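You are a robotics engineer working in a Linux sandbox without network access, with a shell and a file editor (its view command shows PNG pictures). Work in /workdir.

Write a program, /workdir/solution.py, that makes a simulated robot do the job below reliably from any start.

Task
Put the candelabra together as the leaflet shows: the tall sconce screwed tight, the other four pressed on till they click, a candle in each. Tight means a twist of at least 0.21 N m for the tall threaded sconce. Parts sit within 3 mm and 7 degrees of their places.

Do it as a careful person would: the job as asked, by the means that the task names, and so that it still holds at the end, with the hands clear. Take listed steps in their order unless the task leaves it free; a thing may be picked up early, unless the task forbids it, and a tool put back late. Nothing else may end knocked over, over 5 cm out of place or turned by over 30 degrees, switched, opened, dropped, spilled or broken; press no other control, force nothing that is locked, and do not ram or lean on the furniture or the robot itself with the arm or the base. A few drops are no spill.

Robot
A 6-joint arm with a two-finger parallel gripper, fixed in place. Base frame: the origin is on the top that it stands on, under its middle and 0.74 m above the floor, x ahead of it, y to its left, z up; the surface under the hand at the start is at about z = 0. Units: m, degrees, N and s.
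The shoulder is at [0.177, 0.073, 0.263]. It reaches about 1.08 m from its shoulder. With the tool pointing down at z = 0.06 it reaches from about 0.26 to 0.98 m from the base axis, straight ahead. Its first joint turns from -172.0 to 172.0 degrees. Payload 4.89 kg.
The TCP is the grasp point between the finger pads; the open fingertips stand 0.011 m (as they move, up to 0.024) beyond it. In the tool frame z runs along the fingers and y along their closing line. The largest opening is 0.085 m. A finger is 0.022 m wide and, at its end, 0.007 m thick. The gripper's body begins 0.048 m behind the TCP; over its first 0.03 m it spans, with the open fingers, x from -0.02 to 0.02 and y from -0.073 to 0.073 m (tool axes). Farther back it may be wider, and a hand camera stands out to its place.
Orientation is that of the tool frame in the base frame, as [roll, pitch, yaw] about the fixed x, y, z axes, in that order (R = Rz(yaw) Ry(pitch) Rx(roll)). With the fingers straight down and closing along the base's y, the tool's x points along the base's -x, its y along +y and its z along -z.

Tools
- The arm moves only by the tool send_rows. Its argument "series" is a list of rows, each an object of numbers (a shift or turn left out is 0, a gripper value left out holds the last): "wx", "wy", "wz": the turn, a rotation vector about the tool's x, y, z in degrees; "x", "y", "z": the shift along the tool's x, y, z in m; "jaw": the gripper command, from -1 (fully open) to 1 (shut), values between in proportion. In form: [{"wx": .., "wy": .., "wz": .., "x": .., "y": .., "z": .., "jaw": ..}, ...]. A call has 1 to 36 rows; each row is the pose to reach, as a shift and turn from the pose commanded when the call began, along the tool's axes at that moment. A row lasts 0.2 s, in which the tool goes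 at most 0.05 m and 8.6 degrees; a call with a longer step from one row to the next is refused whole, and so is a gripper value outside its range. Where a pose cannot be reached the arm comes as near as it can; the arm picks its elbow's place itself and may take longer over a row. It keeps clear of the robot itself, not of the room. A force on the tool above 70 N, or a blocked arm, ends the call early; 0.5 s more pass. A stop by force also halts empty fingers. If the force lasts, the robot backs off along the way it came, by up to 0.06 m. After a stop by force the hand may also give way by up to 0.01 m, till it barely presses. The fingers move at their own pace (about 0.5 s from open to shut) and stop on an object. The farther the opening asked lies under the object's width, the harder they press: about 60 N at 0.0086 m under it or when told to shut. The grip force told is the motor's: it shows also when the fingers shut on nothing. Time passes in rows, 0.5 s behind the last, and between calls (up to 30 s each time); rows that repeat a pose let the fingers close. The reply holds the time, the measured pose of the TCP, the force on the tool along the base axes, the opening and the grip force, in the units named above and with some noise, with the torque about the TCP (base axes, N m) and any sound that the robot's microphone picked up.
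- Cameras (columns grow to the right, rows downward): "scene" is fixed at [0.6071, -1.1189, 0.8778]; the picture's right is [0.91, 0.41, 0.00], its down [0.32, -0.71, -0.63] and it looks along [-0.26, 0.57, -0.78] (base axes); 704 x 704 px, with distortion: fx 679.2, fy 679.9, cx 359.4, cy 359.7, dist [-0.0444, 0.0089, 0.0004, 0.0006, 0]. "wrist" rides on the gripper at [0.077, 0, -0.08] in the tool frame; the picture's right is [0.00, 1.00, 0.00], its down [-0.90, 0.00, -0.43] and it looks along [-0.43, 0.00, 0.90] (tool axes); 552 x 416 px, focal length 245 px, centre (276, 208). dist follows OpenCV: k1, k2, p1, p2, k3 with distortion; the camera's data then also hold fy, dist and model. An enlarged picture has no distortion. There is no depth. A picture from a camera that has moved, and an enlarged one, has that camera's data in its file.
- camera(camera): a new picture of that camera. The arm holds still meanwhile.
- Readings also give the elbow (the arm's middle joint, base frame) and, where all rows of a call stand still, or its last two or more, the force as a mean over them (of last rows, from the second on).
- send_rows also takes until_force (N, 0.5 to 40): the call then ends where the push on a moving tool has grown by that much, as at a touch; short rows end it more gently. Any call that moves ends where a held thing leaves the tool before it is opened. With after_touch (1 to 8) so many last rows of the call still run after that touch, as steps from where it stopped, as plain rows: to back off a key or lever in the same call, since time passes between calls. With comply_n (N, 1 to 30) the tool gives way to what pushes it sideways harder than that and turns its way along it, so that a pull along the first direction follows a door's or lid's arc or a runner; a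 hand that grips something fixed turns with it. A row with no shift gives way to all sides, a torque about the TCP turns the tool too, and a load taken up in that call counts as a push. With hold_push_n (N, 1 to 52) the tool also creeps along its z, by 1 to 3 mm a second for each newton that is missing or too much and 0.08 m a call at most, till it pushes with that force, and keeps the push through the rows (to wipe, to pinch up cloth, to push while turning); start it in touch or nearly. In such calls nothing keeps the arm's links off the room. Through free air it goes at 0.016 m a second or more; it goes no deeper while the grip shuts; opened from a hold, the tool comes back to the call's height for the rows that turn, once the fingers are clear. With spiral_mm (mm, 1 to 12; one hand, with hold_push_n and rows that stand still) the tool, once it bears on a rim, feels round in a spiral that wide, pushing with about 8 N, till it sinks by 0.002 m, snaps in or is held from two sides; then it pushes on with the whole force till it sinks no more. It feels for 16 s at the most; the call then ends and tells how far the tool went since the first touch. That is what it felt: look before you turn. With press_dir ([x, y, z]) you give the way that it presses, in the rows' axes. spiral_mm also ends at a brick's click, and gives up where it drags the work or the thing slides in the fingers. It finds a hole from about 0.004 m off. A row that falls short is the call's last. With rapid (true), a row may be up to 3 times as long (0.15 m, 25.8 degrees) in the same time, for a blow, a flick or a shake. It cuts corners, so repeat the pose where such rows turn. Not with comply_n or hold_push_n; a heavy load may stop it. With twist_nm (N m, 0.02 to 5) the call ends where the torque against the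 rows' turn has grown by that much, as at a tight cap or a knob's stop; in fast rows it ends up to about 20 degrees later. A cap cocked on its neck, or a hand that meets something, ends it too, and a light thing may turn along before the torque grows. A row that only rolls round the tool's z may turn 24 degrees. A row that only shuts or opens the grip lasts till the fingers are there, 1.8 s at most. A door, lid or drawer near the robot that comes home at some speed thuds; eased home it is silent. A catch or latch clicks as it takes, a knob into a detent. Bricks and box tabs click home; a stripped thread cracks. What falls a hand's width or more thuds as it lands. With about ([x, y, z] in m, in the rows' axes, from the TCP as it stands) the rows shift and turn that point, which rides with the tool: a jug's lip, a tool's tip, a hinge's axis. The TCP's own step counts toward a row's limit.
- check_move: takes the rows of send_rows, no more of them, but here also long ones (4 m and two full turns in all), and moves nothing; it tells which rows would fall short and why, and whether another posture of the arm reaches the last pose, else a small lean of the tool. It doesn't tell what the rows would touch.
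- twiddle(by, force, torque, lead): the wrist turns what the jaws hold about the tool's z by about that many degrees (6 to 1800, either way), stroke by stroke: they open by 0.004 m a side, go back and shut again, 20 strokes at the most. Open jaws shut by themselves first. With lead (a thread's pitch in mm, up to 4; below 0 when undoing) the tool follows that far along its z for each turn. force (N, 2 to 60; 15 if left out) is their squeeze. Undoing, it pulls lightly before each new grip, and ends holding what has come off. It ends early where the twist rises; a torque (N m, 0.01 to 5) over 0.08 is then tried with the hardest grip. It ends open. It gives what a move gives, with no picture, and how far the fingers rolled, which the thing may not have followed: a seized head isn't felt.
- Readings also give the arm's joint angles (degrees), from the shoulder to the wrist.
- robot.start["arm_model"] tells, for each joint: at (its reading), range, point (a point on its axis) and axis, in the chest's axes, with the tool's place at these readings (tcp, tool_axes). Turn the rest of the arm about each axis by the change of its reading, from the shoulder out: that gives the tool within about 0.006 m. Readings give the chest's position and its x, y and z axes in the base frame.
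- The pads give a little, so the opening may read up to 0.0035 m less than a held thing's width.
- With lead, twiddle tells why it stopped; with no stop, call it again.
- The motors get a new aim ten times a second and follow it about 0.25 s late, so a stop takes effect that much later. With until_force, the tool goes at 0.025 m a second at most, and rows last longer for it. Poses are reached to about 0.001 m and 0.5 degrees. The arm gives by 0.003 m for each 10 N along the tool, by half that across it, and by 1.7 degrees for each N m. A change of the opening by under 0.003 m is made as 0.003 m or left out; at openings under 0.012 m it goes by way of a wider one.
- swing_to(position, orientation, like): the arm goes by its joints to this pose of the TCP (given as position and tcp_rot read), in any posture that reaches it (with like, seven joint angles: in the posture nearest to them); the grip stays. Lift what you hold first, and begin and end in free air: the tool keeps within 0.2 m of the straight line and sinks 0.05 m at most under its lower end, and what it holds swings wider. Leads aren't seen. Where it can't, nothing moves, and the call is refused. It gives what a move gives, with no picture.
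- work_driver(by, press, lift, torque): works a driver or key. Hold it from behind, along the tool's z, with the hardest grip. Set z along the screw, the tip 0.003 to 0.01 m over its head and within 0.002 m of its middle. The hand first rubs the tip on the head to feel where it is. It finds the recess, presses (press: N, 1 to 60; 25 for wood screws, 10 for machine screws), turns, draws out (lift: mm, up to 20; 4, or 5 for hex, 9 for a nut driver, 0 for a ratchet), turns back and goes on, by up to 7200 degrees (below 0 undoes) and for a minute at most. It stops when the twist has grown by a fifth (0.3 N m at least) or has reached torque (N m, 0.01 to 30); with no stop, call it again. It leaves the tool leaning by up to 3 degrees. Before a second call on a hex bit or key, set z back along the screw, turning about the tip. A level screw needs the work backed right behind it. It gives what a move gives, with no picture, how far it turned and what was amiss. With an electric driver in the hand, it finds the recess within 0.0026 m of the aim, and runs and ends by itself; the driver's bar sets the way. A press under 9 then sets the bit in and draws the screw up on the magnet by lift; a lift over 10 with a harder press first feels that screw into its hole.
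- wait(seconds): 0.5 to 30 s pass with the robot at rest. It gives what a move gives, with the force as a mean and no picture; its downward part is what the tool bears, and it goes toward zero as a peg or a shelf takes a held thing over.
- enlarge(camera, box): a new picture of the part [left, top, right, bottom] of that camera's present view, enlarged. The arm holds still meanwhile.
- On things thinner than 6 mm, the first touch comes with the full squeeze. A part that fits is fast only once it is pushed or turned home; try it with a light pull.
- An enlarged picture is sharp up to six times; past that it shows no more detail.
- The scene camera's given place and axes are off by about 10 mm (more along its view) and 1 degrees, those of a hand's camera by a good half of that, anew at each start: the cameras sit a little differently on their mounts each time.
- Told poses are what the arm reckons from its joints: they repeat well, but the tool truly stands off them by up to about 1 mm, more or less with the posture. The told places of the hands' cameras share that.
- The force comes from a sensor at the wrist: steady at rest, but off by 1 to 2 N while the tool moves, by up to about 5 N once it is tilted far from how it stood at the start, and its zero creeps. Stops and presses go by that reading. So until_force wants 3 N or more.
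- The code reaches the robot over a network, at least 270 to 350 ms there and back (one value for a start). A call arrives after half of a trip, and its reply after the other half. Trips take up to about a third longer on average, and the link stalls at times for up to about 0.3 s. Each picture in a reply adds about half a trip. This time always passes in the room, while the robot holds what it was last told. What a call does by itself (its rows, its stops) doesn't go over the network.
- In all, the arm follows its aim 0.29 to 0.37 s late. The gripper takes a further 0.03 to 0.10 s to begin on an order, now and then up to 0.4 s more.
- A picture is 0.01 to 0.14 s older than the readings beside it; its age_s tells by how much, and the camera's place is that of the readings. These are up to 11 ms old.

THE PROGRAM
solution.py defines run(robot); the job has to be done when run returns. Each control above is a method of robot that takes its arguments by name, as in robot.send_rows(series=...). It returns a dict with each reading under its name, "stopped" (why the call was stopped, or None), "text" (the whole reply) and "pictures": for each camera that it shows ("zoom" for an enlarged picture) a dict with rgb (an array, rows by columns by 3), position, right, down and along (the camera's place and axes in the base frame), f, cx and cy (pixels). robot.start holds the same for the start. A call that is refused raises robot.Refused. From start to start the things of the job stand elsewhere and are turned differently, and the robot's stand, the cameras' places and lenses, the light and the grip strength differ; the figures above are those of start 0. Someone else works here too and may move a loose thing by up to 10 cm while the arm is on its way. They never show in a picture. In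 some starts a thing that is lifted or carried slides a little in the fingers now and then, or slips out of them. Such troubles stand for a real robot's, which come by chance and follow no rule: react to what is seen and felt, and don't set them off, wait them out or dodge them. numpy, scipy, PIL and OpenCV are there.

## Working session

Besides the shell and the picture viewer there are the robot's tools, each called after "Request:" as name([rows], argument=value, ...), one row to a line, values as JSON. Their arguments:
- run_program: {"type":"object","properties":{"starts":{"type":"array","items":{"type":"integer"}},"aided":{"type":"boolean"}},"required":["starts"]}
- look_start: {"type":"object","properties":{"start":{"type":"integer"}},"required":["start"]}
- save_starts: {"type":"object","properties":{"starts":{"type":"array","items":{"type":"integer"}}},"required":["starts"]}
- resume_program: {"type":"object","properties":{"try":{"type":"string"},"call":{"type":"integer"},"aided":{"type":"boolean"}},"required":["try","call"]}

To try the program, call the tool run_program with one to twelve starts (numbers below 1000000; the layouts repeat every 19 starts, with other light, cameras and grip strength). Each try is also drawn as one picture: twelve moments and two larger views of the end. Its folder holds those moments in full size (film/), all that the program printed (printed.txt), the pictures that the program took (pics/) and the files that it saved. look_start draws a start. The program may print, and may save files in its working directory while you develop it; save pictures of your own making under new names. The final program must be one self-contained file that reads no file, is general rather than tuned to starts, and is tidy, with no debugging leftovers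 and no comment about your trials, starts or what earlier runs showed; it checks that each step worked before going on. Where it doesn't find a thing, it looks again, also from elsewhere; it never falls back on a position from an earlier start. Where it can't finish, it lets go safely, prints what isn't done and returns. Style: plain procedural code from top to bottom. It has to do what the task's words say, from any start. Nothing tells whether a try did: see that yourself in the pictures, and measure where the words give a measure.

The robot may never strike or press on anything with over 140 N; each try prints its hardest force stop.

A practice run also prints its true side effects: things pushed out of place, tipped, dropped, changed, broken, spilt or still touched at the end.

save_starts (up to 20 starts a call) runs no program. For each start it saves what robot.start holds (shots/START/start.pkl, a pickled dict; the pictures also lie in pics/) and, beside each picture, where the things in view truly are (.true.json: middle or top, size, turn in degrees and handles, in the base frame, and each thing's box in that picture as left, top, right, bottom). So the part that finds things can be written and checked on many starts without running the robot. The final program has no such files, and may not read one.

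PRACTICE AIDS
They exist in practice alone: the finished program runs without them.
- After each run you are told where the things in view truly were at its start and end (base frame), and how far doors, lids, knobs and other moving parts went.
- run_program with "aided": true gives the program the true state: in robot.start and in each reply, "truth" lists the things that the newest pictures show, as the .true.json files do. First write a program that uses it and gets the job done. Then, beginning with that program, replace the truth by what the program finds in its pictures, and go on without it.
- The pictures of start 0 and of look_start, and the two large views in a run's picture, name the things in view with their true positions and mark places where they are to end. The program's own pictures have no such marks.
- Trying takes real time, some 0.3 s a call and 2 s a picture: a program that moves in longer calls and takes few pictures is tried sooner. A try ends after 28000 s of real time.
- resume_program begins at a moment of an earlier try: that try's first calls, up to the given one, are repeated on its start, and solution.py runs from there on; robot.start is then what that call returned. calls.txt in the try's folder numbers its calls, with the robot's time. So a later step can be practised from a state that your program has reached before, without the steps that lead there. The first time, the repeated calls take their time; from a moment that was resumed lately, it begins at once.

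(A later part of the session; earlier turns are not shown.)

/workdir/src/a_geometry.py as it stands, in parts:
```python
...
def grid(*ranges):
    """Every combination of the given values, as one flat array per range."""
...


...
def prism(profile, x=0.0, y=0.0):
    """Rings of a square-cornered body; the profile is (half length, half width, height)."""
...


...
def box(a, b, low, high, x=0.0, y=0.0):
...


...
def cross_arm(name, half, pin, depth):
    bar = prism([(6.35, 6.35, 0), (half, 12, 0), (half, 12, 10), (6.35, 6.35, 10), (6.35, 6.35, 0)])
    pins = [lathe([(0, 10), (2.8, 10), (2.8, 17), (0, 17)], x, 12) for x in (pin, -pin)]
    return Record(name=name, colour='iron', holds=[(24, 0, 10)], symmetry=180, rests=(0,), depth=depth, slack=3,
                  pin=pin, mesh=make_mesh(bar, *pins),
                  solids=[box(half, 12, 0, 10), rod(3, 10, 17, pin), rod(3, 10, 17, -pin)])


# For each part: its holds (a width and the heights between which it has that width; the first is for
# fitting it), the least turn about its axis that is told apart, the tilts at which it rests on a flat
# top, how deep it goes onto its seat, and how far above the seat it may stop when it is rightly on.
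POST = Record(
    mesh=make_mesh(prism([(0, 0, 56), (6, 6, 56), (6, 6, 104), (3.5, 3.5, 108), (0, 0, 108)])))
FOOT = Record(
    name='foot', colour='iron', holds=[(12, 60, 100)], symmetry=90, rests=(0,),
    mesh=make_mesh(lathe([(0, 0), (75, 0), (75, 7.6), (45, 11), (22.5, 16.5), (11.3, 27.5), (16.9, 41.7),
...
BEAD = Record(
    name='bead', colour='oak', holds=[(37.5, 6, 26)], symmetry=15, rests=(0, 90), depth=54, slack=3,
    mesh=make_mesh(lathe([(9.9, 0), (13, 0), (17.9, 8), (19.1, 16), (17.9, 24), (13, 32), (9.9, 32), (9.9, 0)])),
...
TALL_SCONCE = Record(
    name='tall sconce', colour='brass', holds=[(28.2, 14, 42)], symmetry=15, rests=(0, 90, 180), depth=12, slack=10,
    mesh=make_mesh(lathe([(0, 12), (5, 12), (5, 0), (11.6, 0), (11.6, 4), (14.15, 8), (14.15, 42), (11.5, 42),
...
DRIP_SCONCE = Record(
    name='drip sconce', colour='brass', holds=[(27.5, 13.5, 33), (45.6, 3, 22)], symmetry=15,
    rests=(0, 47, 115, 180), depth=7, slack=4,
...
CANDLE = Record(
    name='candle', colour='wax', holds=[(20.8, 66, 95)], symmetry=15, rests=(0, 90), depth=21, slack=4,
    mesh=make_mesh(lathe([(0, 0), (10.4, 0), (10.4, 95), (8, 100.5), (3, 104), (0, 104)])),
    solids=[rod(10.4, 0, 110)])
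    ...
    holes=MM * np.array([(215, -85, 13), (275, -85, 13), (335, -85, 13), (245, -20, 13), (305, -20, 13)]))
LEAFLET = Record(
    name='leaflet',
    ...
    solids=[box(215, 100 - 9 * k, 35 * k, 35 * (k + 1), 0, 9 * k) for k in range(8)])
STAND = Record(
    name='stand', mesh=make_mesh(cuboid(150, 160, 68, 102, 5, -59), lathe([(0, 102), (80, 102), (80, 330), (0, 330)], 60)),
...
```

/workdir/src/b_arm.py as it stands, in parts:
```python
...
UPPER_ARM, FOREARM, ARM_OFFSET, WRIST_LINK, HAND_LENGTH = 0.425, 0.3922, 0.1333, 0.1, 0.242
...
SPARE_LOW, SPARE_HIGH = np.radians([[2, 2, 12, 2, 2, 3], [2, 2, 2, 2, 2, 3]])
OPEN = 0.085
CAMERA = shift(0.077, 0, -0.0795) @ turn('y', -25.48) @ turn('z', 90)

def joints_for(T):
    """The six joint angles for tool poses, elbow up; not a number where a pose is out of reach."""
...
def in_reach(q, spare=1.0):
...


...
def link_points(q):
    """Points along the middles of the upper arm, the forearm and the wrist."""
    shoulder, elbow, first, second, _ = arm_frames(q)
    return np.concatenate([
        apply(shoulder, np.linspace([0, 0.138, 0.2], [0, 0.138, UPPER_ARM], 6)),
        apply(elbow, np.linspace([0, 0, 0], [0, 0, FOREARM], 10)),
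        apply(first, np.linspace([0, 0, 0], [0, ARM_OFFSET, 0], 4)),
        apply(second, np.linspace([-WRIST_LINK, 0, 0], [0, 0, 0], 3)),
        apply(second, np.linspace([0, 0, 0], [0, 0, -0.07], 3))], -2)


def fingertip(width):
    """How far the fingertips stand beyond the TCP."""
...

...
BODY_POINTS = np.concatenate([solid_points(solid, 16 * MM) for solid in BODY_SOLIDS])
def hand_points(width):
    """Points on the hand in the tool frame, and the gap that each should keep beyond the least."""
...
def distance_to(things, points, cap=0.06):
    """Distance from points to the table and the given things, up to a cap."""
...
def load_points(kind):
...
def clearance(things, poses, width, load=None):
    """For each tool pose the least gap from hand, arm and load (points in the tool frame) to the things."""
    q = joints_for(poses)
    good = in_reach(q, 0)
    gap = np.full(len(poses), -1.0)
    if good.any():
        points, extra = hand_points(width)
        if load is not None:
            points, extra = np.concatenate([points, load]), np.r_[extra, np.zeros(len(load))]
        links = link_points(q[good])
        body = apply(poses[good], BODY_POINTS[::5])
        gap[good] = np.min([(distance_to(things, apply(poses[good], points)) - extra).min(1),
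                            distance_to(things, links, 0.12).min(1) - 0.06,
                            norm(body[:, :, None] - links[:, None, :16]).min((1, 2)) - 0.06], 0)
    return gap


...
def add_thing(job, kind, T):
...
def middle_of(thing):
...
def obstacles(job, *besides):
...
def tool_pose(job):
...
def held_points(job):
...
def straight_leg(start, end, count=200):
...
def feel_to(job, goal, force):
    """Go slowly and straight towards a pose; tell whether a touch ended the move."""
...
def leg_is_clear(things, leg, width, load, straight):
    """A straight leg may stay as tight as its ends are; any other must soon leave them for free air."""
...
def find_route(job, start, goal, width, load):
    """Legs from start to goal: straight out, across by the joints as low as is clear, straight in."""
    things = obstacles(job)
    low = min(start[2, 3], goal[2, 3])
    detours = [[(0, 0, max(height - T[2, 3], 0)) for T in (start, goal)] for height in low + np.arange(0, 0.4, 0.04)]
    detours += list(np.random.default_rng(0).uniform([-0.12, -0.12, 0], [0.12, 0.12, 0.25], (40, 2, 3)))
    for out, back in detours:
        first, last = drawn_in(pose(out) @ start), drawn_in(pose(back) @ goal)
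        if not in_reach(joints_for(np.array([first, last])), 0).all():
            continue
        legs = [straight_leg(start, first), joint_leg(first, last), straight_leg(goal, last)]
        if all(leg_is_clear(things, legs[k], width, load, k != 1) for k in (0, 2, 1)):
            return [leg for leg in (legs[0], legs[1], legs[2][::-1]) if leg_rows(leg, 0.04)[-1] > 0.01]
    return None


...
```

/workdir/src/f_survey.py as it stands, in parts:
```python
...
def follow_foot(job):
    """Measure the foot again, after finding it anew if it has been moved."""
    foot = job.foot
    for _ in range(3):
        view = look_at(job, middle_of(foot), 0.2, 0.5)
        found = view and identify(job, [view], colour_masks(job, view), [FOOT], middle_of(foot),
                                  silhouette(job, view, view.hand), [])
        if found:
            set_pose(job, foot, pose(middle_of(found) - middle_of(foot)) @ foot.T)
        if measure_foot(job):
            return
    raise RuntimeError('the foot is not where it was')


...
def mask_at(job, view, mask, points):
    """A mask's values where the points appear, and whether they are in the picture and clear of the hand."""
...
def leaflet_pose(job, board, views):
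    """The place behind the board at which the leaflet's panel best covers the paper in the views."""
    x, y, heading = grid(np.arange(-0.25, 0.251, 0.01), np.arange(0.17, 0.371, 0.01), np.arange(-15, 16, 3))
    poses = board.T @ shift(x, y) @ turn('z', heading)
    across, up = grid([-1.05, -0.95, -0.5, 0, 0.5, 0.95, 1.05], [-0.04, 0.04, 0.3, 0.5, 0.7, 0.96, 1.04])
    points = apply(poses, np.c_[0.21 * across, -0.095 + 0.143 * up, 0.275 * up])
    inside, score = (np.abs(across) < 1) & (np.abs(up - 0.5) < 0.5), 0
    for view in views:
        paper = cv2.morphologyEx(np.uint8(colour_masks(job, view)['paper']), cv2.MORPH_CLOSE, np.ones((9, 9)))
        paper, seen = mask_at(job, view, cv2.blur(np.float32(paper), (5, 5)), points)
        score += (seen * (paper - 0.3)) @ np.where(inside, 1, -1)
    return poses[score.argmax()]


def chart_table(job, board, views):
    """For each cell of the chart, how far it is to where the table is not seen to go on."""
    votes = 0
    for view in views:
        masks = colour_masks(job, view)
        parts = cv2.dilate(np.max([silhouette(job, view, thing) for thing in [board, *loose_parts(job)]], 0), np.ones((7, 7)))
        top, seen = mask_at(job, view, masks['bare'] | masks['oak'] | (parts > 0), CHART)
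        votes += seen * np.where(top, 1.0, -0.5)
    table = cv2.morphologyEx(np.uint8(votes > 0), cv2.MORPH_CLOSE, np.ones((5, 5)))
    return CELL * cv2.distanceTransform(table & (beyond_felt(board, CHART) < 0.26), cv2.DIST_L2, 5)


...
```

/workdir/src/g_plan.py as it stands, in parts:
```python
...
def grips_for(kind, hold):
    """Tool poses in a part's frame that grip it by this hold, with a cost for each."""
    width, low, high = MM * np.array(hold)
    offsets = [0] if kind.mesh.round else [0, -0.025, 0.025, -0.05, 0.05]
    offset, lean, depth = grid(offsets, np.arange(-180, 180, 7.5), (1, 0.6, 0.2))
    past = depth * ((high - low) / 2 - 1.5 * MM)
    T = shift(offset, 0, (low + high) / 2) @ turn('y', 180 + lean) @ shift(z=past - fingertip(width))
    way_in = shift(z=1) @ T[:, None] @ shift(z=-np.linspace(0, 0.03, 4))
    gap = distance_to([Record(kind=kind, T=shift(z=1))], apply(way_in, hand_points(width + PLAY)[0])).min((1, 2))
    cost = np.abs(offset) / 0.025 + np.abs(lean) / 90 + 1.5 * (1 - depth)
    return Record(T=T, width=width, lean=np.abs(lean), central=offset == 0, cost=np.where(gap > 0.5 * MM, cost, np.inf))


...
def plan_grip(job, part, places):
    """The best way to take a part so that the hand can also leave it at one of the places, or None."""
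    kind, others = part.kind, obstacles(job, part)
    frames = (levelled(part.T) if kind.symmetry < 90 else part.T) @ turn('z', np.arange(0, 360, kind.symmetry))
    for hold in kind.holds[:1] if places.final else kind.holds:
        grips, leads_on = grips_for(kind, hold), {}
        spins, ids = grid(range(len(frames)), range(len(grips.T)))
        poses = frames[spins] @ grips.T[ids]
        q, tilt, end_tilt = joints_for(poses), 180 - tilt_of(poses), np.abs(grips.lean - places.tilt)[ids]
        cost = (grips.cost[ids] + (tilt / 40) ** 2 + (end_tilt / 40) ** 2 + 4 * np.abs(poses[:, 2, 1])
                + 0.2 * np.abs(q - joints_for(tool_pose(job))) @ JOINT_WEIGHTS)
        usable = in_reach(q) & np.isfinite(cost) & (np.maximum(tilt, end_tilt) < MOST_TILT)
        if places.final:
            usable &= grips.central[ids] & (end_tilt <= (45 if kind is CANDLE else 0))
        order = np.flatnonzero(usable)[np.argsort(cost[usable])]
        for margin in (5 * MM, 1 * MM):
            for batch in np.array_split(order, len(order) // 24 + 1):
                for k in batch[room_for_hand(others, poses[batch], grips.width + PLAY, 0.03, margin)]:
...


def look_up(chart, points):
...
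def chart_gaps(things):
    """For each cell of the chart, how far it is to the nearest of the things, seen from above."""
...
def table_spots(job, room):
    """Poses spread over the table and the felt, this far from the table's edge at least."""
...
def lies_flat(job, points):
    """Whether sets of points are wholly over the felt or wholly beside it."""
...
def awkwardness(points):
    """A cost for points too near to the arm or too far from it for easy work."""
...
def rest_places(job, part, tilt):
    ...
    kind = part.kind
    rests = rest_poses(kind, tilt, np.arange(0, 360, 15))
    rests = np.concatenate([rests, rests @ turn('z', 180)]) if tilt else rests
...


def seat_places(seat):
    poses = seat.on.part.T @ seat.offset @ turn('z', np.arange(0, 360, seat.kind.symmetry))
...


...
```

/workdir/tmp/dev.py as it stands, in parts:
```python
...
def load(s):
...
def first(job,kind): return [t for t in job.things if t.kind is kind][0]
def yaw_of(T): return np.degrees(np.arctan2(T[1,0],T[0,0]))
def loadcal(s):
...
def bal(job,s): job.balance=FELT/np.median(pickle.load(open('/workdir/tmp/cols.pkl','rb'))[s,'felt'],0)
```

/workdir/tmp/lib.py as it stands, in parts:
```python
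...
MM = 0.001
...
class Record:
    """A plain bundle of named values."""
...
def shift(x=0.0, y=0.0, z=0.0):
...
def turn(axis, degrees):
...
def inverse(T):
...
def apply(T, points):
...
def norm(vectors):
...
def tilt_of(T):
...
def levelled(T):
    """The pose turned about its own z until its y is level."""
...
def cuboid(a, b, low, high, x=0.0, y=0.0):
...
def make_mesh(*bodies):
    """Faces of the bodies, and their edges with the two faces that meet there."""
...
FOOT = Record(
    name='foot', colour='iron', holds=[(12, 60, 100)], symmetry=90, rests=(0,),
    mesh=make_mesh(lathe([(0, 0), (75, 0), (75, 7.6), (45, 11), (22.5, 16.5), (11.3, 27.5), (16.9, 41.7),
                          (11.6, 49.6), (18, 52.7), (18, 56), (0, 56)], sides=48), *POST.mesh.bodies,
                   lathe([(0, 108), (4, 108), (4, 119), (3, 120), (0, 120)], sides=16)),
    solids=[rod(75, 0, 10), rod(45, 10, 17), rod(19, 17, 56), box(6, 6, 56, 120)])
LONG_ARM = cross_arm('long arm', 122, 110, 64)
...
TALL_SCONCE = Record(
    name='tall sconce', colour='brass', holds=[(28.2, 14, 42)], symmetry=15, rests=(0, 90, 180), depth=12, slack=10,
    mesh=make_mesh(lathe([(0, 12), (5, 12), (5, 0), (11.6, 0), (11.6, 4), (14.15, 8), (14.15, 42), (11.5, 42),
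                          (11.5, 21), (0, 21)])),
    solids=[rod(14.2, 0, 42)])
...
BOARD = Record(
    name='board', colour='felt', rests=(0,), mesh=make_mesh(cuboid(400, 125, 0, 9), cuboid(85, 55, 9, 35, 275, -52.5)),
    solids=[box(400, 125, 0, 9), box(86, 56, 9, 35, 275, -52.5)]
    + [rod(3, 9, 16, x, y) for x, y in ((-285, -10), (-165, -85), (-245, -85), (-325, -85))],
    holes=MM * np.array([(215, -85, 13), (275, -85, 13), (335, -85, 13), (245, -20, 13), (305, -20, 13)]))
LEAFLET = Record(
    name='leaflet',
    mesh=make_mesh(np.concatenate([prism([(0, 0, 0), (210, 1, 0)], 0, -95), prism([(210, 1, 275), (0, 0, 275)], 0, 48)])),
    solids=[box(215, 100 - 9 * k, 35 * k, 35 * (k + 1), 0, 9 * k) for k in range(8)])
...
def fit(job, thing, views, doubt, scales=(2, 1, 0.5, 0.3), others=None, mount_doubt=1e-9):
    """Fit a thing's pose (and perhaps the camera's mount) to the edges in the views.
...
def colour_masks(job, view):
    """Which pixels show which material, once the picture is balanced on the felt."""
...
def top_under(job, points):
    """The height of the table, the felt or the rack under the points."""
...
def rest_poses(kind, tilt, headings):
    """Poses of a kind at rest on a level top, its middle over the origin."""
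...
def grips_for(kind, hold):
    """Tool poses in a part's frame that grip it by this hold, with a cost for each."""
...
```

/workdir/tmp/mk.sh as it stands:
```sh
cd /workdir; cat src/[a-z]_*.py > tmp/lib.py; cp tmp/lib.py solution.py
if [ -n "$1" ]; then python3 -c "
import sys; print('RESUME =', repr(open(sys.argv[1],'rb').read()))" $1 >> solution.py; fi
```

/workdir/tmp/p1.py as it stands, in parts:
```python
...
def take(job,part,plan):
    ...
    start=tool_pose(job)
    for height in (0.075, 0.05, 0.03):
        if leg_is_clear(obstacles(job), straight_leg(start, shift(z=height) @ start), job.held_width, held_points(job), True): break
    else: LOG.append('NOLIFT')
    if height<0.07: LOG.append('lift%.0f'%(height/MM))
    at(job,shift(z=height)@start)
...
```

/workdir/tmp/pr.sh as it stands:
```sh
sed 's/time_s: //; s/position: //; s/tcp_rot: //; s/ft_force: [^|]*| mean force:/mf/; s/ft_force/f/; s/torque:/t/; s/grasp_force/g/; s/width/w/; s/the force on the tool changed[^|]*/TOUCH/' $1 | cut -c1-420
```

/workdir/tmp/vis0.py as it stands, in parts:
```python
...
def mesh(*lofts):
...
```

```bash
cd /workdir && python3 - <<'E'
p='src/g_plan.py'; s=open(p).read()
a=s.index("    rests = rest_poses(kind, tilt, np.arange(0, 360, 15))"); b=s.index("def seat_places")
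s=s[:a]+'''    poses = (table_spots(job, 0.1)[::2, None] @ rest_poses(kind, tilt, np.arange(0, 360, 15))).reshape(-1, 4, 4)
    corners = kind.mesh.corners
    points = apply(poses, corners[::len(corners) // 16 | 1] if kind.mesh.round else load_points(kind)[::7])
    gap = look_up(chart_gaps(obstacles(job, part)), points).min(1)
    if job.foot:
        gap = np.minimum(gap, norm((points - job.foot.T[:3, 3])[..., :2]).min(1) - 0.135)
    spot, next_grip = poses[:, :3, 3], poses @ turn('y', 180 + min(tilt, 55) - tilt)
    cost = (50 * np.maximum(0.1 - gap, 0) + awkwardness(spot) + norm(spot - middle_of(part))
            + 0.2 * (top_under(job, spot) == 0) + 3 * (tilt > 0) * ~in_reach(joints_for(next_grip), 4))
    usable = lies_flat(job, points) & (gap > 0.03) & (look_up(job.table_room, points).min(1) > 0.05)
    poses, cost = poses[usable], cost[usable]
    if tilt:
        poses, cost = np.concatenate([poses, poses @ turn('z', 180)]), np.tile(cost, 2)
    return Record(poses=poses, cost=cost, tilt=tilt, rise=0.03, final=False)


'''+s[b:]
open(p,'w').write(s)
E
sh tmp/mk.sh; (python3 tmp/p1.py 0 1 2 3 4 5 6 7 8 9 > tmp/o1.txt 2>&1 &) ; timeout 500 python3 tmp/p1.py 10 11 12 13 14 15 16 17 18; sleep 15; grep -v "no leaf" tmp/o1.txt
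```

```text
10 10s foot stays; tall  aside(t15 l90 w28 ->90 1.2s); tall  aside(t45 l45 w28 ->0 0.3s); drip  aside(t22 l22 w28 ->0 0.5s); NOLIFT; lift30; NOLIFT; lift30; NOLIFT; lift30; NOLIFT; lift30; NOLIFT; lift30
11 7s foot stays; tall  aside(t30 l60 w28 ->0 1.1s); NOLIFT; lift30; NOLIFT; lift30; NOLIFT; lift30; NOLIFT; lift30; candl t8 l8 w21; NOLIFT; lift30
12 1s foot stays; FAIL no grip long arm
13 3s foot stays; short aside(t15 l15 w24 ->0 0.7s); FAIL no grip tall sconce
14 7s foot stays; tall  aside(t60 l30 w28 ->0 0.5s); drip  aside(t15 l15 w28 ->0 0.4s); NOLIFT; lift30; NOLIFT; lift30; NOLIFT; lift30; NOLIFT; lift30; NOLIFT; lift30
15 4s foot moves 124 to [720. 100.   0.]; t0 l0 w12; foot stays; long  aside(t7 l7 w24 ->0 0.9s); FAIL no grip tall sconce
16 9s foot moves 58 to [ 480. -540.    0.]; t7 l0 w12; foot stays; tall  aside(t45 l45 w28 ->0 0.4s); drip  aside(t9 l38 w28 ->0 0.5s); drip  aside(t8 l7 w28 ->0 0.6s); NOLIFT; lift30; NOLIFT; lift30; NOLIFT; lift30; NOLIFT; lift30; NOLIFT; lift30
17 4s foot stays; FAIL no grip tall sconce
18 2s foot moves 143 to [ 280. -560.    9.]; t0 l0 w12; foot stays; FAIL no grip long arm
0 12s foot moves 61 to [ 320. -560.    9.]; t0 l0 w12; foot stays; long  aside(t8 l8 w24 ->0 2.4s); tall  aside(t0 l90 w28 ->90 1.1s); tall  aside(t30 l60 w28 ->0 0.4s); drip  aside(t7 l7 w28 ->0 0.4s); NOLIFT; lift30; NOLIFT; lift30; NOLIFT; lift30; NOLIFT; lift30; NOLIFT; lift30
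1 10s foot moves 48 to [ 460. -520.    0.]; t7 l0 w12; foot stays; tall  aside(t33 l60 w28 ->0 0.5s); NOROUTE aside; drip  aside(t8 l7 w28 ->0 0.8s); NOLIFT; lift30; NOLIFT; lift30; NOLIFT; lift30; NOLIFT; lift30; NOLIFT; lift30
2 12s foot moves 30 to [640. 180.   9.]; t0 l0 w12; foot stays; tall  aside(t8 l82 w28 ->90 1.3s); tall  aside(t37 l52 w28 ->0 0.6s); NOROUTE aside; NOLIFT; lift30; NOLIFT; lift30; NOLIFT; lift30; NOLIFT; lift30; NOLIFT; lift30; candl t7 l7 w21
3 10s foot moves 64 to [ 460. -540.    0.]; t4 l0 w12; foot stays; tall  aside(t0 l90 w28 ->90 0.9s); tall  aside(t0 l90 w28 ->90 1.6s); tall  aside(t0 l90 w28 ->90 1.8s); tall  aside(t0 l90 w28 ->90 1.9s); tall  aside(t0 l90 w28 ->90 1.5s); tall  t0 l90 w28; FAIL matmul: Input operand 1 does not have en
4 8s foot stays; tall  aside(t45 l45 w28 ->0 0.5s); NOLIFT; lift30; NOLIFT; lift30; NOLIFT; lift30; NOLIFT; lift30; NOLIFT; lift30
5 9s foot moves 42 to [ 240. -540.    9.]; t0 l0 w12; foot stays; tall  aside(t45 l45 w28 ->0 0.6s); drip  aside(t8 l7 w28 ->0 0.7s); NOLIFT; lift30; NOLIFT; lift30; NOLIFT; lift30; NOLIFT; lift30; candl t8 l8 w21; NOLIFT; lift30
```

```bash
cd /workdir && grep -v "no leaf" tmp/o1.txt | tail -4 | sed 's/NOLIFT; lift30; //g'; cat > tmp/p0.py <<'E'
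from dev import *
def why(job,part,P,w):
    q=joints_for(P)
    if not in_reach(q): return 'reach '+str(np.degrees(q).round())
    pts,extra=hand_points(w); out=[]
    for t in obstacles(job,part):
        g=(distance_to([t],apply(P,pts))-extra); g0=(distance_to([],apply(P,pts))-extra)
        if g.min()<0.003 and g.min()<g0.min(): out.append('%s %.1f@%s'%(t.kind.name,g.min()/MM,(pts[g.argmin()]/MM).round()))
    if g0.min()<0.003: out.append('table %.1f'%(g0.min()/MM))
    L=link_points(q); g=distance_to(obstacles(job,part),L,0.12)-0.06
    if g.min()<0.005: out.append('link%d %.1f'%(g.argmin(),g.min()/MM))
    g=norm(apply(P,BODY_POINTS[::5])[:,None]-L[None,:16]).min()-0.06
    if g<0.005: out.append('self %.1f'%(g/MM))
    return ' '.join(out)+' q'+str(np.degrees(q).round())
def setup(s):
    job=loadcal(s); job.things=[t for t in job.things if t.kind is not LEAFLET]
    job.table_room,L=pickle.load(open(f'tmp/chart{s}.pkl','rb')); add_thing(job,LEAFLET,L); job.foot=first(job,FOOT)
    job.reading=dict(position=[0.5,-0.3,0.3],tcp_rot=[180,0,180],width=0.03); return job
if __name__=='__main__':
  for s in (0,12,15,18):
    job=setup(s); p=first(job,LONG_ARM); g=grips_for(p.kind,p.kind.holds[0]); print(s,middle_of(p),yaw_of(p.T))
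    for k in np.flatnonzero((g.lean==0)&g.central)[:1]:
        for spin in (0,180):
            for back in (0,0.075): print('  ',spin,back,why(job,p,p.T@turn('z',spin)@g.T[k]@shift(z=-back),0.032))
  for s in (13,15,17):
    job=setup(s); p=first(job,TALL_SCONCE); g=grips_for(p.kind,p.kind.holds[0]); print(s,middle_of(p)*1000,yaw_of(p.T),'board',apply(inverse(first(job,BOARD).T),middle_of(p))*1000)
    for k in range(1,len(g.T),6):
        for spin in (0,180):
            P=levelled(p.T)@turn('z',spin)@g.T[k]
            if tilt_of(P)>118: print('  ',g.lean[k],spin,round(180-tilt_of(P)),why(job,p,P,0.036))
E
python3 tmp/p0.py
```

```text
4 8s foot stays; tall  aside(t45 l45 w28 ->0 0.5s); NOLIFT; lift30
5 9s foot moves 42 to [ 240. -540.    9.]; t0 l0 w12; foot stays; tall  aside(t45 l45 w28 ->0 0.6s); drip  aside(t8 l7 w28 ->0 0.7s); candl t8 l8 w21; NOLIFT; lift30
6 11s foot stays; long  aside(t15 l15 w24 ->0 0.9s); tall  aside(t17 l97 w28 ->90 0.7s); tall  aside(t45 l45 w28 ->0 0.4s); drip  aside(t7 l7 w28 ->0 0.8s); drip  aside(t15 l15 w28 ->0 0.6s); NOLIFT; lift30
7 9s foot stays; long  aside(t8 l7 w24 ->0 0.8s); tall  aside(t45 l45 w28 ->0 0.7s); drip  aside(t8 l8 w28 ->0 0.5s); NOLIFT; lift30
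no leaflet truth 0
0 [ 0.19 -0.83  0.02] 105.00000000000001
   0 0 board 2.7@[ 0. 16. 24.] link15 -10.1 q[-91.  63.  55. 117.  90. 164.]
   0 0.075  q[-91.  58.  53. 111.  90. 164.]
   180 0 board 2.7@[-11.  16.  24.] link15 -10.1 q[-91.  63.  55. 117.  90. -16.]
   180 0.075  q[-91.  58.  53. 111.  90. -16.]
12 [ 0.18 -0.81  0.02] 89.00000000000001
   0 0 reach [-91.  59.  61. 121.  90. 180.]
   0 0.075 reach [-91.  54.  60. 114.  90. 180.]
   180 0 board 2.7@[-11.  16.  24.] link15 -16.2 q[-91.  59.  61. 121.  90.  -0.]
   180 0.075  q[-91.  54.  60. 114.  90.  -0.]
15 [0.35 0.08 0.02] -137.0
   0 0 reach [-12.  18. 157. 174.  90. 125.]
   0 0.075  q[-12.  -5. 153. 148.  90. 125.]
   180 0 reach [-12.  18. 157. 174.  90. -55.]
   180 0.075  q[-12.  -5. 153. 148.  90. -55.]
18 [ 0.17 -0.83  0.02] -89.00000000000001
   0 0 board 2.7@[-11.  16.  24.] leaflet -19.1@[ 20. -72. -48.] link15 -38.5 q[-92.  63.  54. 117.  90.  -3.]
   0 0.075  q[-92.  58.  52. 110.  90.  -3.]
   180 0 reach [-92.  63.  54. 117.  90. 177.]
   180 0.075 reach [-92.  58.  52. 110.  90. 177.]
13 [ 213. -165.   24.] -55.0 board [[285.  32.  24.]]
   150.0 0 60 reach [nan nan nan nan nan nan]
   135.0 0 45 reach [nan nan nan nan nan nan]
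   120.0 0 30 reach [nan nan nan nan nan nan]
   105.0 0 15 reach [-98.  nan  nan  nan  80. -42.]
   90.0 0 0 reach [-82.  14. 168. 182.  90. -27.]
   75.0 0 15 reach [-76.  11. 156. 153.  95. -20.]
   60.0 0 30 candle 2.9@[-20.  72. -79.] candle -10.5@[-20.  24. -64.] candle -7.3@[ 19.  48. -30.] board -9.4@[-11.  32.   9.] q[-72.  17. 145. 133.  98. -15.]
   45.0 0 45 candle 1.7@[ -13.   40. -141.] candle 3.0@[-20.  72. -64.] candle -14.8@[ 20.  20. -82.] candle -5.0@[ 19.  48. -13.] board -9.4@[-11.  32.   9.] link25 -1.0 q[-70.  26. 134. 116. 100. -10.]
   30.0 0 60 candle -5.1@[-20.  56. -95.] candle 2.8@[  7.  72. -64.] candle -12.0@[-19.  18. -38.] candle 0.6@[ 19.  48. -13.] board -13.2@[-19.  28. -13.] link22 -9.5 q[-68.  36. 124. 100. 101.  -7.]
   30.0 180 60 reach [-68.  36. 124. 100. 101. 173.]
   45.0 180 45 reach [-70.  26. 134. 116. 100. 170.]
   60.0 180 30 candle 2.9@[ 20. -72. -79.] candle -10.5@[ 20. -24. -64.] candle -7.3@[-19. -48. -30.] board -9.4@[ 11. -32.   9.] q[-72.  17. 145. 133.  98. 165.]
   75.0 180 15 reach [-76.  11. 156. 153.  95. 160.]
   90.0 180 0 reach [-82.  14. 168. 182.  90. 153.]
   105.0 180 15 reach [-98.  nan  nan  nan  80. 138.]
   120.0 180 30 reach [nan nan nan nan nan nan]
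   135.0 180 45 reach [nan nan nan nan nan nan]
   150.0 180 60 reach [nan nan nan nan nan nan]
15 [780. 395.  24.] 23.000000000000004 board [[280.94  22.74  24.  ]]
   150.0 0 60 table -16.4 link15 -30.9 q[ 18.  67.  91. 218.  86.  -2.]
   135.0 0 45 short arm -4.9@[ 97.   6. -80.] candle -8.7@[-19. -48. -38.] board -12.0@[  4. -32.  17.] link15 -38.4 q[ 18.  60.  91. 195.  87.  -3.]
   120.0 0 30 candle -12.6@[-20. -56. -64.] board -11.8@[  4. -32.  17.] q[ 19.  56.  85. 171.  88.  -4.]
   105.0 0 15 candle -12.7@[  7. -56. -48.] board -11.7@[  4. -32.  17.] q[ 19.  56.  74. 145.  89.  -4.]
   90.0 0 0 candle -10.4@[ 20. -56. -64.] candle -4.8@[-30. -30. -82.] board -11.1@[-11. -25.  19.] q[ 19.  61.  57. 118.  90.  -4.]
   75.0 0 15 candle -11.6@[-19. -28. -38.] board -12.4@[-11. -32.  17.] q[20. 73. 30. 88. 91. -3.]
   60.0 0 30 reach [20. nan nan nan 92. -3.]
   45.0 0 45 reach [20. nan nan nan 92. -2.]
   30.0 0 60 reach [20. nan nan nan 92. -1.]
   30.0 180 60 reach [ 20.  nan  nan  nan  92. 179.]
   45.0 180 45 reach [ 20.  nan  nan  nan  92. 178.]
   60.0 180 30 reach [ 20.  nan  nan  nan  92. 177.]
   75.0 180 15 reach [ 20.  73.  30.  88.  91. 177.]
   90.0 180 0 reach [ 19.  61.  57. 118.  90. 176.]
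   105.0 180 15 reach [ 19.  56.  74. 145.  89. 176.]
   120.0 180 30 reach [ 19.  56.  85. 171.  88. 176.]
   135.0 180 45 reach [ 18.  60.  91. 195.  87. 177.]
   150.0 180 60 reach [ 18.  67.  91. 218.  86. 178.]
17 [ 216. -236.   24.] -27.0 board [[314.  29.  24.]]
   150.0 0 60 reach [-175.   nan   nan   nan   63. -163.]
   135.0 0 45 reach [-149.   nan   nan   nan   53. -132.]
   120.0 0 30 reach [-121.   nan   nan   nan   60.  -95.]
   105.0 0 15 reach [-99.  25. 168. 198.  76. -71.]
   90.0 0 0 reach [-83.  15. 158. 174.  90. -56.]
   75.0 0 15 candle -0.3@[-30. -30. -97.] candle -9.2@[-20.   8. -64.] board -6.3@[-11.  32.   9.] q[-73.  16. 148. 154. 101. -45.]
   60.0 0 30 candle -14.7@[ -56.   17. -109.] candle -3.7@[-20.  72. -95.] candle -12.9@[-20. -40. -79.] candle -11.1@[ 10.  10. -82.] board -7.2@[-11.  32.   9.] q[-66.  22. 138. 136. 108. -35.]
   45.0 0 45 candle -5.7@[ -30.  -30. -141.] candle -13.6@[-56.  17. -83.] candle -13.6@[ -7.  72. -95.] candle -12.2@[ 13. -40. -97.] candle -10.3@[  0.  18. -38.] board -8.4@[-11.  25.   3.] link25 -21.3 q[-62.  30. 128. 118. 114. -26.]
   30.0 0 60 candle -11.3@[ -23.  -35. -126.] candle -13.2@[-24.  17. -96.] candle -13.0@[ -7.  72. -79.] candle -13.7@[-20. -40. -48.] candle -10.0@[ 10.  18. -38.] board -14.4@[-56. -17. -83.] link25 -26.6 q[-59.  39. 118. 100. 117. -17.]
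   30.0 180 60 board -17.7@[ 65.  -6. -92.] table -16.4 link25 -26.6 q[-59.  39. 118. 100. 117. 163.]
   45.0 180 45 candle -5.7@[  30.   30. -141.] candle -13.0@[ 65. -17. -80.] candle -13.6@[  7. -72. -95.] candle -12.2@[-13.  40. -97.] candle -10.3@[  0. -18. -38.] board -15.9@[ 97.   6. -80.] link25 -21.3 q[-62.  30. 128. 118. 114. 154.]
   60.0 180 30 candle -14.0@[ 65. -17. -92.] candle -3.7@[ 20. -72. -95.] candle -12.9@[ 20.  40. -79.] candle -11.1@[-10. -10. -82.] board -7.2@[ 11. -32.   9.] q[-66.  22. 138. 136. 108. 145.]
   75.0 180 15 candle -9.6@[ 81. -17. -92.] candle -0.3@[ 30.  30. -97.] candle -9.2@[ 20.  -8. -64.] board -6.3@[ 11. -32.   9.] q[-73.  16. 148. 154. 101. 135.]
   90.0 180 0 reach [-83.  15. 158. 174.  90. 124.]
   105.0 180 15 reach [-99.  25. 168. 198.  76. 109.]
   120.0 180 30 reach [-121.   nan   nan   nan   60.   85.]
   135.0 180 45 reach [-149.   nan   nan   nan   53.   48.]
   150.0 180 60 reach [-175.   nan   nan   nan   63.   17.]
```

```bash
cd /workdir && grep -h "^wait\|^weigh" runs/00[3-9]_start9/printed.txt runs/01[01]_start9/printed.txt | sed 's/time_s: //; s/position: //; s/tcp_rot: //; s/ft_force: [^|]*| mean force:/mf/' | cut -c1-170 | awk 'NR<45'; cat > tmp/s2.py <<'E'
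from dev import *
import lib
for s in range(19):
    job=loadcal(s); bal(job,s); job.things=[t for t in job.things if t.kind is not LEAFLET]
    _,L=pickle.load(open(f'tmp/chart{s}.pkl','rb')); vs=[v for v in job.views if v.tag in('overfull','tile')]
    out=[]
    for H in (297,310):
        K=Record(mesh=make_mesh(cuboid(210,0.5,0,H))); T=L@shift(y=-0.095)@turn('x',-27.5)
        r=fit(job,Record(kind=K,T=T),vs,(15,5,3,3),(10,6,3,2,1))
        out.append('H%d m%.2f tilt %.1f d %s'%(H,r.match,tilt_of(r.T),(inverse(L)@r.T)[:3,3]*1000))
    print(s,out)
E
python3 tmp/s2.py | grep -v "no leaf"
```

```text
wait tip 16.4 | [0.5202, -0.4206, 0.0117] | [-180.0, 0.1, -179.9] | mf [0.33, -0.14, 0.63] | torque: [0.05, 0.05, 0.01] | width: 0.0853 | grasp_force: 0.7
wait tip 30.9 | [0.5199, -0.4203, 0.0199] | [179.9, -0.2, 179.9] | mf [0.14, 0.38, 0.67] | torque: [-0.01, 0.0, 0.01] | width: 0.0601 | grasp_force: 0.0
wait tip 44.5 | [0.5206, -0.4206, 0.0237] | [179.9, -0.2, 179.9] | mf [0.45, -0.31, 0.34] | torque: [0.04, 0.06, 0.01] | width: 0.04 | grasp_force: 0.0
wait tip 58.1 | [0.5209, -0.4198, 0.0251] | [179.9, -0.2, 179.9] | mf [-0.04, -0.06, 0.46] | torque: [0.03, 0.0, 0.02] | width: 0.0252 | grasp_force: 0.1
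wait tip 71.2 | [0.5204, -0.4206, 0.0252] | [179.5, 0.1, 179.9] | mf [-0.24, 0.08, 0.37] | torque: [-0.02, -0.06, 0.0] | width: 0.012 | grasp_force: 0.1
wait empty 80.4 | [0.3931, -0.5711, 0.0971] | [179.8, 0.0, 154.9] | mf [-0.02, 0.22, -0.04] | torque: [-0.02, -0.01, 0.0] | width: 0.04 | grasp_force: 0.0
wait foot 85.1 | [0.3929, -0.5711, 0.1189] | [179.8, 0.0, 154.9] | mf [-0.47, 0.11, -20.59] | torque: [-0.01, -0.09, -0.01] | width: 0.012 | grasp_force: 45.6
wait foot 89.8 | [0.3148, -0.5303, 0.1207] | [-179.9, -0.1, -180.0] | mf [0.16, -0.13, -20.03] | torque: [0.06, 0.02, 0.0] | width: 0.012 | grasp_force: 46.3
wait foot down 93.9 | [0.3151, -0.5305, 0.0972] | [-179.9, -0.1, -180.0] | mf [-0.45, 0.15, -18.56] | torque: [0.06, -0.02, 0.0] | width: 0.012 | grasp_force: 46.1
wait  96.8 | [0.3151, -0.5305, 0.0972] | [-179.9, -0.1, 179.9] | mf [0.04, -0.3, -0.16] | torque: [0.07, 0.02, -0.01] | width: 0.0408 | grasp_force: 0.1
wait empty 112.0 | [0.2155, -0.7699, 0.0341] | [-179.7, -0.1, 90.4] | mf [-0.24, -0.15, -0.05] | torque: [0.04, -0.04, 0.0] | width: 0.0497 | grasp_force: 0.1
wait long 116.7 | [0.2154, -0.7697, 0.0797] | [-179.9, -0.1, 89.9] | mf [-0.41, 0.03, -2.28] | torque: [0.01, -0.05, -0.02] | width: 0.0239 | grasp_force: 45.6
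wait long seated 130.0 | [0.3159, -0.5305, 0.1425] | [-179.9, -0.1, 90.4] | mf [-0.3, 0.17, -1.97] | torque: [-0.02, -0.02, -0.02] | width: 0.0239 | grasp_force: 45.9
wait empty 144.6 | [0.3278, -0.7294, 0.0369] | [-180.0, -0.1, -180.0] | mf [-0.14, 0.18, 0.25] | torque: [-0.05, -0.04, 0.01] | width: 0.0608 | grasp_force: 0.1
wait bead 149.1 | [0.3278, -0.7293, 0.0803] | [179.8, 0.3, 180.0] | mf [-0.52, 0.06, -0.88] | torque: [-0.02, -0.09, -0.01] | width: 0.0372 | grasp_force: 46.3
wait bead seated 164.0 | [0.3154, -0.5311, 0.103] | [180.0, 0.1, 179.9] | mf [-0.41, -0.24, 0.3] | torque: [0.01, -0.05, 0.0] | width: 0.0372 | grasp_force: 45.8
wait empty 177.8 | [0.22, -0.316, 0.0342] | [179.9, 0.1, 90.3] | mf [-0.65, 0.14, -0.13] | torque: [-0.03, -0.07, 0.01] | width: 0.0408 | grasp_force: 0.1
wait short 182.3 | [0.2202, -0.3155, 0.08] | [179.9, 0.0, 89.8] | mf [-0.29, 0.06, -1.7] | torque: [-0.01, -0.04, -0.01] | width: 0.0239 | grasp_force: 45.8
wait short seated 197.3 | [0.3155, -0.5307, 0.1325] | [180.0, 0.2, -179.9] | mf [-0.43, -0.25, 0.52] | torque: [0.03, -0.06, -0.01] | width: 0.0239 | grasp_force: 45.1
wait tall 254.3 | [0.2183, -0.2132, 0.1994] | [179.9, 35.2, -125.2] | mf [0.18, -0.44, -0.26] | torque: [0.08, -0.04, 0.05] | width: 0.0 | grasp_force: 36.8
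wait tall 219.8 | [0.2403, -0.1841, 0.1998] | [179.8, -0.2, 54.8] | mf [-0.43, -0.15, -0.95] | torque: [0.03, -0.05, 0.01] | width: 0.0 | grasp_force: 37.0
wait tall 252.3 | [0.5193, -0.3493, 0.1082] | [-179.6, 35.4, 179.5] | mf [-1.08, -0.29, -0.6] | torque: [0.02, -0.17, 0.06] | width: 0.0 | grasp_force: 35.8
wait tall 257.1 | [0.2395, -0.1843, 0.1998] | [-179.7, 0.0, 55.0] | mf [-0.32, 0.04, -2.04] | torque: [0.0, -0.06, -0.01] | width: 0.0281 | grasp_force: 46.0
0 ['H297 m0.51 tilt 24.5 d [ -3.3  -89.74  -2.34]', 'H310 m0.85 tilt 28.0 d [ -2.27 -90.17   3.58]']
1 ['H297 m0.70 tilt 25.0 d [  1.64 -93.8    1.34]', 'H310 m0.87 tilt 28.8 d [  1.68 -94.32   2.67]']
2 ['H297 m0.83 tilt 31.8 d [-11.65 -95.48   9.17]', 'H310 m0.82 tilt 28.4 d [-11.68 -94.11   3.66]']
3 ['H297 m0.79 tilt 32.0 d [ -3.76 -96.89  10.55]', 'H310 m0.81 tilt 27.6 d [ -4.21 -93.76   0.46]']
4 ['H297 m0.84 tilt 29.2 d [ -3.36 -98.01   2.74]', 'H310 m0.84 tilt 28.3 d [ -3.49 -97.46   0.84]']
5 ['H297 m0.85 tilt 32.2 d [ -3.83 -97.37   8.22]', 'H310 m0.85 tilt 26.4 d [ -4.57 -94.03   0.1 ]']
6 ['H297 m0.74 tilt 29.1 d [  8.25 -97.36   3.11]', 'H310 m0.77 tilt 28.3 d [  8.1  -96.92   1.82]']
7 ['H297 m0.85 tilt 30.4 d [ -3.92 -98.9    5.29]', 'H310 m0.85 tilt 29.0 d [ -3.91 -98.26   2.94]']
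8 ['H297 m0.60 tilt 23.9 d [ -3.56 -87.24  -6.91]', 'H310 m0.79 tilt 28.1 d [ -1.89 -90.06   1.82]']
9 ['H297 m0.71 tilt 29.1 d [ -0.3  -94.12   6.1 ]', 'H310 m0.78 tilt 28.5 d [ -0.33 -93.77   5.18]']
10 ['H297 m0.80 tilt 29.2 d [ -0.51 -96.41   4.57]', 'H310 m0.74 tilt 26.7 d [ -0.63 -95.76   3.02]']
11 ['H297 m0.76 tilt 32.1 d [ -2.43 -91.13   9.39]', 'H310 m0.81 tilt 26.9 d [ -2.31 -88.97   2.24]']
12 ['H297 m0.89 tilt 29.8 d [ -1.87 -96.19   5.73]', 'H310 m0.89 tilt 29.8 d [ -1.87 -96.19   5.74]']
13 ['H297 m0.85 tilt 31.2 d [  7.66 -96.64   9.07]', 'H310 m0.85 tilt 27.9 d [  6.33 -94.13  -0.8 ]']
14 ['H297 m0.82 tilt 32.4 d [  4.88 -98.9    7.82]', 'H310 m0.84 tilt 28.1 d [  5.07 -97.28   2.16]']
15 ['H297 m0.67 tilt 26.7 d [  0.69 -89.31   3.57]', 'H310 m0.77 tilt 28.6 d [  0.75 -89.32   3.74]']
16 ['H297 m0.76 tilt 29.8 d [ -3.57 -89.31   6.22]', 'H310 m0.77 tilt 29.8 d [ -3.56 -89.33   6.25]']
17 ['H297 m0.46 tilt 23.4 d [ -5.99 -84.63  -9.07]', 'H310 m0.72 tilt 28.1 d [ -3.75 -87.92  -0.47]']
18 ['H297 m0.58 tilt 23.5 d [  2.33 -89.5   -1.77]', 'H310 m0.75 tilt 28.0 d [  2.41 -90.55   2.25]']
```

```bash
cd /workdir && python3 - <<'E'
p='src/a_geometry.py'; s=open(p).read()
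a=s.index("LEAFLET = Record("); b=s.index("STAND = Record(")
s=s[:a]+'''LEAFLET = Record(name='leaflet', lean=28, mesh=make_mesh(cuboid(210, 0.5, 0, 310)), solids=[box(215, 52, 0, 313, 0, 48)])
'''+s[b:]
s=s.replace("holds=[(24, 0, 10)], symmetry=180, rests=(0,), depth=depth, slack=3,\n                  pin=pin, mesh","holds=[(24, 0, 10, 0), (24, 2.5, 12.5, 10), (24, 2.5, 12.5, -10)],\n                  symmetry=180, rests=(0,), depth=depth, slack=3, pin=pin, mesh")
s=s.replace("holds=[(12, 60, 100)]","holds=[(12, 60, 100, 0)]").replace("holds=[(37.5, 6, 26)], symmetry=15, rests","holds=[(37.5, 6, 26, 0), (32, 4, 28, 90), (32, 4, 28, -90)], symmetry=15,\n    rests")
s=s.replace("holds=[(28.2, 14, 42)], symmetry=15, rests","holds=[(28.2, 14, 42, 0), (42, 9, 33, 90), (42, 9, 33, -90)], symmetry=15,\n    rests")
s=s.replace("holds=[(27.5, 13.5, 33), (45.6, 3, 22)]","holds=[(27.5, 13.5, 33, 0), (45.6, 3, 22, 0)]").replace("holds=[(20.8, 66, 95)]","holds=[(20.8, 66, 95, 0)]")
s=s.replace('''# For each part: its holds (a width and the heights between which it has that width; the first is for
# fitting it), the least turn about its axis that is told apart, the tilts at which it rests on a flat
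# top, how deep it goes onto its seat, and how far above the seat it may stop when it is rightly on.
POST = Record(
    mesh=make_mesh(prism([(0, 0, 56), (6, 6, 56), (6, 6, 104), (3.5, 3.5, 108), (0, 0, 108)])))
''','''POST = Record(mesh=make_mesh(prism([(0, 0, 56), (6, 6, 56), (6, 6, 104), (3.5, 3.5, 108), (0, 0, 108)])))

# For each part: its holds (a width, the heights between which the pads bear, and the roll of the closing
# line; the first hold is for fitting it), the step of the turns about its axis that leave it the same,
# the tilts at which it rests on a flat top, how deep it goes onto its seat, and how far above the seat
# it may come to bear when it is rightly on.
''')
open(p,'w').write(s)

p='src/b_arm.py'; s=open(p).read()
s=s.replace('''        apply(first, np.linspace([0, 0, 0], [0, ARM_OFFSET, 0], 4)),
        apply(second, np.linspace([-WRIST_LINK, 0, 0], [0, 0, 0], 3)),
        apply(second, np.linspace([0, 0, 0], [0, 0, -0.07], 3))], -2)
''','''        apply(first, np.linspace([0, -0.02, 0], [0, ARM_OFFSET, 0], 6)),
        apply(second, np.linspace([-WRIST_LINK - 0.02, 0, 0], [0, 0, 0], 5)),
        apply(second, np.linspace([0, 0, 0.02], [0, 0, -0.07], 4))], -2)
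''')
s=s.replace("distance_to(things, links, 0.12).min(1) - 0.06,","(distance_to(things, links, 0.12) - LINK_RADII).min(1),")
s=s.replace("OPEN = 0.085\n","LINK_RADII = np.r_[np.full(6, 0.062), np.linspace(0.06, 0.047, 10), np.full(15, 0.047)]\nOPEN = 0.085\n")
open(p,'w').write(s)

p='src/f_survey.py'; s=open(p).read()
a=s.index("    x, y, heading = grid(np.arange(-0.25"); b=s.index("def chart_table")
s=s[:a]+'''    x, y, heading = grid(np.arange(-0.25, 0.251, 0.01), np.arange(0.1, 0.301, 0.01), np.arange(-15, 16, 3))
    poses = board.T @ shift(x, y) @ turn('z', heading) @ turn('x', -LEAFLET.lean)
    across, up = grid([-1.05, -0.95, -0.5, 0, 0.5, 0.95, 1.05], [-0.04, 0.04, 0.3, 0.5, 0.7, 0.96, 1.04])
    points = apply(poses, np.c_[across, 0 * up, up] * LEAFLET.mesh.corners.max(0))
    inside, score = (np.abs(across) < 1) & (np.abs(up - 0.5) < 0.5), 0
    for view in views:
        paper = cv2.morphologyEx(np.uint8(colour_masks(job, view)['paper']), cv2.MORPH_CLOSE, np.ones((9, 9)))
        paper, seen = mask_at(job, view, cv2.blur(np.float32(paper), (5, 5)), points)
        score += (seen * (paper - 0.3)) @ np.where(inside, 1, -1)
    return fit(job, Record(kind=LEAFLET, T=poses[score.argmax()]), views, (10, 0.5, 0.2, 2), (8, 4, 2, 1), []).T


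'''+s[b:]
open(p,'w').write(s)

p='src/g_plan.py'; s=open(p).read()
s=s.replace("    width, low, high = MM * np.array(hold)\n    offsets = [0] if kind.mesh.round else [0, -0.025, 0.025, -0.05, 0.05]","    width, low, high = MM * np.array(hold[:3])\n    offsets = [0] if kind.mesh.round else np.linspace(-0.075, 0.075, 7)")
s=s.replace("    T = shift(offset, 0, (low + high) / 2) @ turn('y', 180 + lean) @ shift(z=past - fingertip(width))","    T = shift(offset, 0, (low + high) / 2) @ turn('x', hold[3]) @ turn('y', 180 + lean) @ shift(z=past - fingertip(width))")
s=s.replace("lean=np.abs(lean), central=offset == 0,","central=np.abs(offset) < MM,")
s=s.replace("        q, tilt, end_tilt = joints_for(poses), 180 - tilt_of(poses), np.abs(grips.lean - places.tilt)[ids]\n","        q, tilt = joints_for(poses), 180 - tilt_of(poses)\n        end_tilt = 180 - tilt_of(places.poses[[0, -1], None] @ grips.T).max(0)[ids]\n")
s=s.replace("(end_tilt <= (45 if kind is CANDLE else 0))","(end_tilt < (48 if kind is CANDLE else 5))")
s=s.replace("tilt=tilt, ","").replace("tilt=0, ","")
s=s.replace("    for hold in kind.holds[:1] if places.final else kind.holds:","    for hold in kind.holds[:(1 if places.final else 9) * bool(len(places.poses))]:")
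open(p,'w').write(s)

p='src/h_steps.py'; s=open(p).read()
s=s.replace("tilt=0, ","")
s=s.replace('''    for height in (0.075, 0.05, 0.03):
        if leg_is_clear(obstacles(job), straight_leg(start, shift(z=height) @ start), job.held_width, held_points(job), True):
            break
    if feel_to(job, shift(z=height) @ start, 9):''','''    goals = shift(z=np.array([0.075, 0.05, 0.03])) @ start
    clear = clearance(obstacles(job), goals, job.held_width, held_points(job)) > 2 * MM
    if feel_to(job, goals[np.argmax(clear) if clear.any() else -1], 9):''')
s=s.replace('''    for _ in range(3):
        feel_to(job, shift(z=goal[2, 3] - 0.012 - tool_pose(job)[2, 3]) @ tool_pose(job), 22)
        if job.robot.wait(seconds=0.5)['mean force'][2] > -8:
            break
''','''    feel_to(job, shift(z=goal[2, 3] - 0.012 - tool_pose(job)[2, 3]) @ tool_pose(job), 12)
''')
open(p,'w').write(s)

p='tmp/p1.py'; s=open(p).read()
s=s.replace("tilt=0, ","")
a=s.index("    for height in"); b=s.index("    if height<0.07")
s=s[:a]+'''    hs=np.array([0.075, 0.05, 0.03]); clear = clearance(obstacles(job), shift(z=hs) @ start, job.held_width, held_points(job)) > 2 * MM
    height=hs[np.argmax(clear) if clear.any() else -1]
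    if not clear.any(): LOG.append('NOLIFT')
'''+s[b:]
open(p,'w').write(s)
E
sh tmp/mk.sh; (python3 tmp/s1.py tmp/g.png 0 1 2 3 4 5 6 7 8 9 > tmp/o1.txt 2>&1 ; python3 tmp/p1.py 0 1 2 3 4 5 6 7 8 9 > tmp/o1.txt 2>&1 )& python3 tmp/s1.py tmp/g2.png 10 11 12 13 14 15 16 17 18 >/dev/null; python3 tmp/p1.py 10 11 12 13 14 15 16 17 18; wait; grep -v "no leaf" tmp/o1.txt
```

```text
10 14s foot stays; tall  aside(t15 l90 w28 ->90 2.1s); tall  aside(t45 l45 w28 ->0 0.5s); drip  aside(t22 l22 w28 ->0 0.8s)
11 6s foot stays; tall  aside(t30 l60 w28 ->0 0.9s); candl t8 l8 w21
12 9s foot stays; long  aside(t8 l7 w24 ->0 0.5s); short aside(t0 l0 w24 ->0 0.3s); tall  aside(t7 l97 w28 ->90 0.8s); tall  aside(t30 l60 w28 ->0 0.3s); NOROUTE aside; drip  aside(t22 l22 w28 ->0 0.4s)
13 4s foot stays; short aside(t15 l15 w24 ->0 0.7s); FAIL no grip tall sconce
14 8s foot stays; tall  aside(t60 l30 w28 ->0 0.5s); drip  aside(t15 l15 w28 ->0 0.6s)
15 7s foot moves 124 to [720. 100.   0.]; t0 l0 w12; foot stays; long  aside(t7 l7 w24 ->0 0.9s); FAIL no grip tall sconce
16 9s foot moves 58 to [ 480. -540.    0.]; t7 l0 w12; foot stays; tall  aside(t45 l45 w28 ->0 0.5s); drip  aside(t9 l38 w28 ->0 0.5s); drip  aside(t8 l7 w28 ->0 0.7s)
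17 5s foot stays; FAIL no grip tall sconce
18 12s foot moves 143 to [ 280. -560.    9.]; t0 l0 w12; foot stays; long  aside(t10 l10 w24 ->0 4.1s); tall  aside(t0 l90 w28 ->90 0.8s); tall  aside(t30 l60 w28 ->0 0.3s); drip  aside(t8 l7 w28 ->0 0.4s)
0 12s foot moves 61 to [ 320. -560.    9.]; t0 l0 w12; foot stays; tall  aside(t33 l60 w28 ->0 0.7s); drip  aside(t7 l7 w28 ->0 0.4s)
1 11s foot moves 48 to [ 460. -520.    0.]; t7 l0 w12; foot stays; tall  aside(t30 l60 w28 ->0 0.6s); drip  aside(t8 l7 w28 ->0 0.7s)
2 11s foot moves 30 to [640. 180.   9.]; t0 l0 w12; foot stays; tall  aside(t8 l82 w28 ->90 1.6s); tall  aside(t37 l52 w28 ->0 0.3s); NOROUTE aside; candl t7 l7 w21
3 10s foot moves 64 to [ 460. -540.    0.]; t4 l0 w12; foot stays; tall  aside(t0 l90 w28 ->90 1.2s); tall  aside(t0 l90 w28 ->90 1.6s); tall  aside(t0 l90 w28 ->90 1.2s); tall  aside(t0 l90 w28 ->90 1.5s); tall  aside(t0 l90 w28 ->90 1.8s); tall  t0 l90 w28; FAIL matmul: Input operand 1 does not have en
4 8s foot stays; tall  aside(t45 l45 w28 ->0 0.5s)
5 10s foot moves 42 to [ 240. -540.    9.]; t0 l0 w12; foot stays; tall  aside(t45 l45 w28 ->0 0.5s); drip  aside(t8 l7 w28 ->0 0.8s); candl t8 l8 w21
6 10s foot stays; tall  aside(t17 l97 w28 ->90 0.8s); tall  aside(t45 l45 w28 ->0 0.5s); drip  aside(t7 l7 w28 ->0 0.7s); drip  aside(t15 l15 w28 ->0 0.4s)
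7 8s foot stays; tall  aside(t45 l45 w28 ->0 0.5s); drip  aside(t8 l8 w28 ->0 0.5s)
8 8s foot stays; tall  aside(t22 l90 w42 ->90 2.4s); tall  aside(t33 l60 w28 ->0 0.7s); drip  aside(t8 l8 w28 ->0 0.4s)
9 5s foot stays; tall  aside(t45 l45 w28 ->0 0.4s); drip  aside(t7 l7 w28 ->0 0.4s)
```

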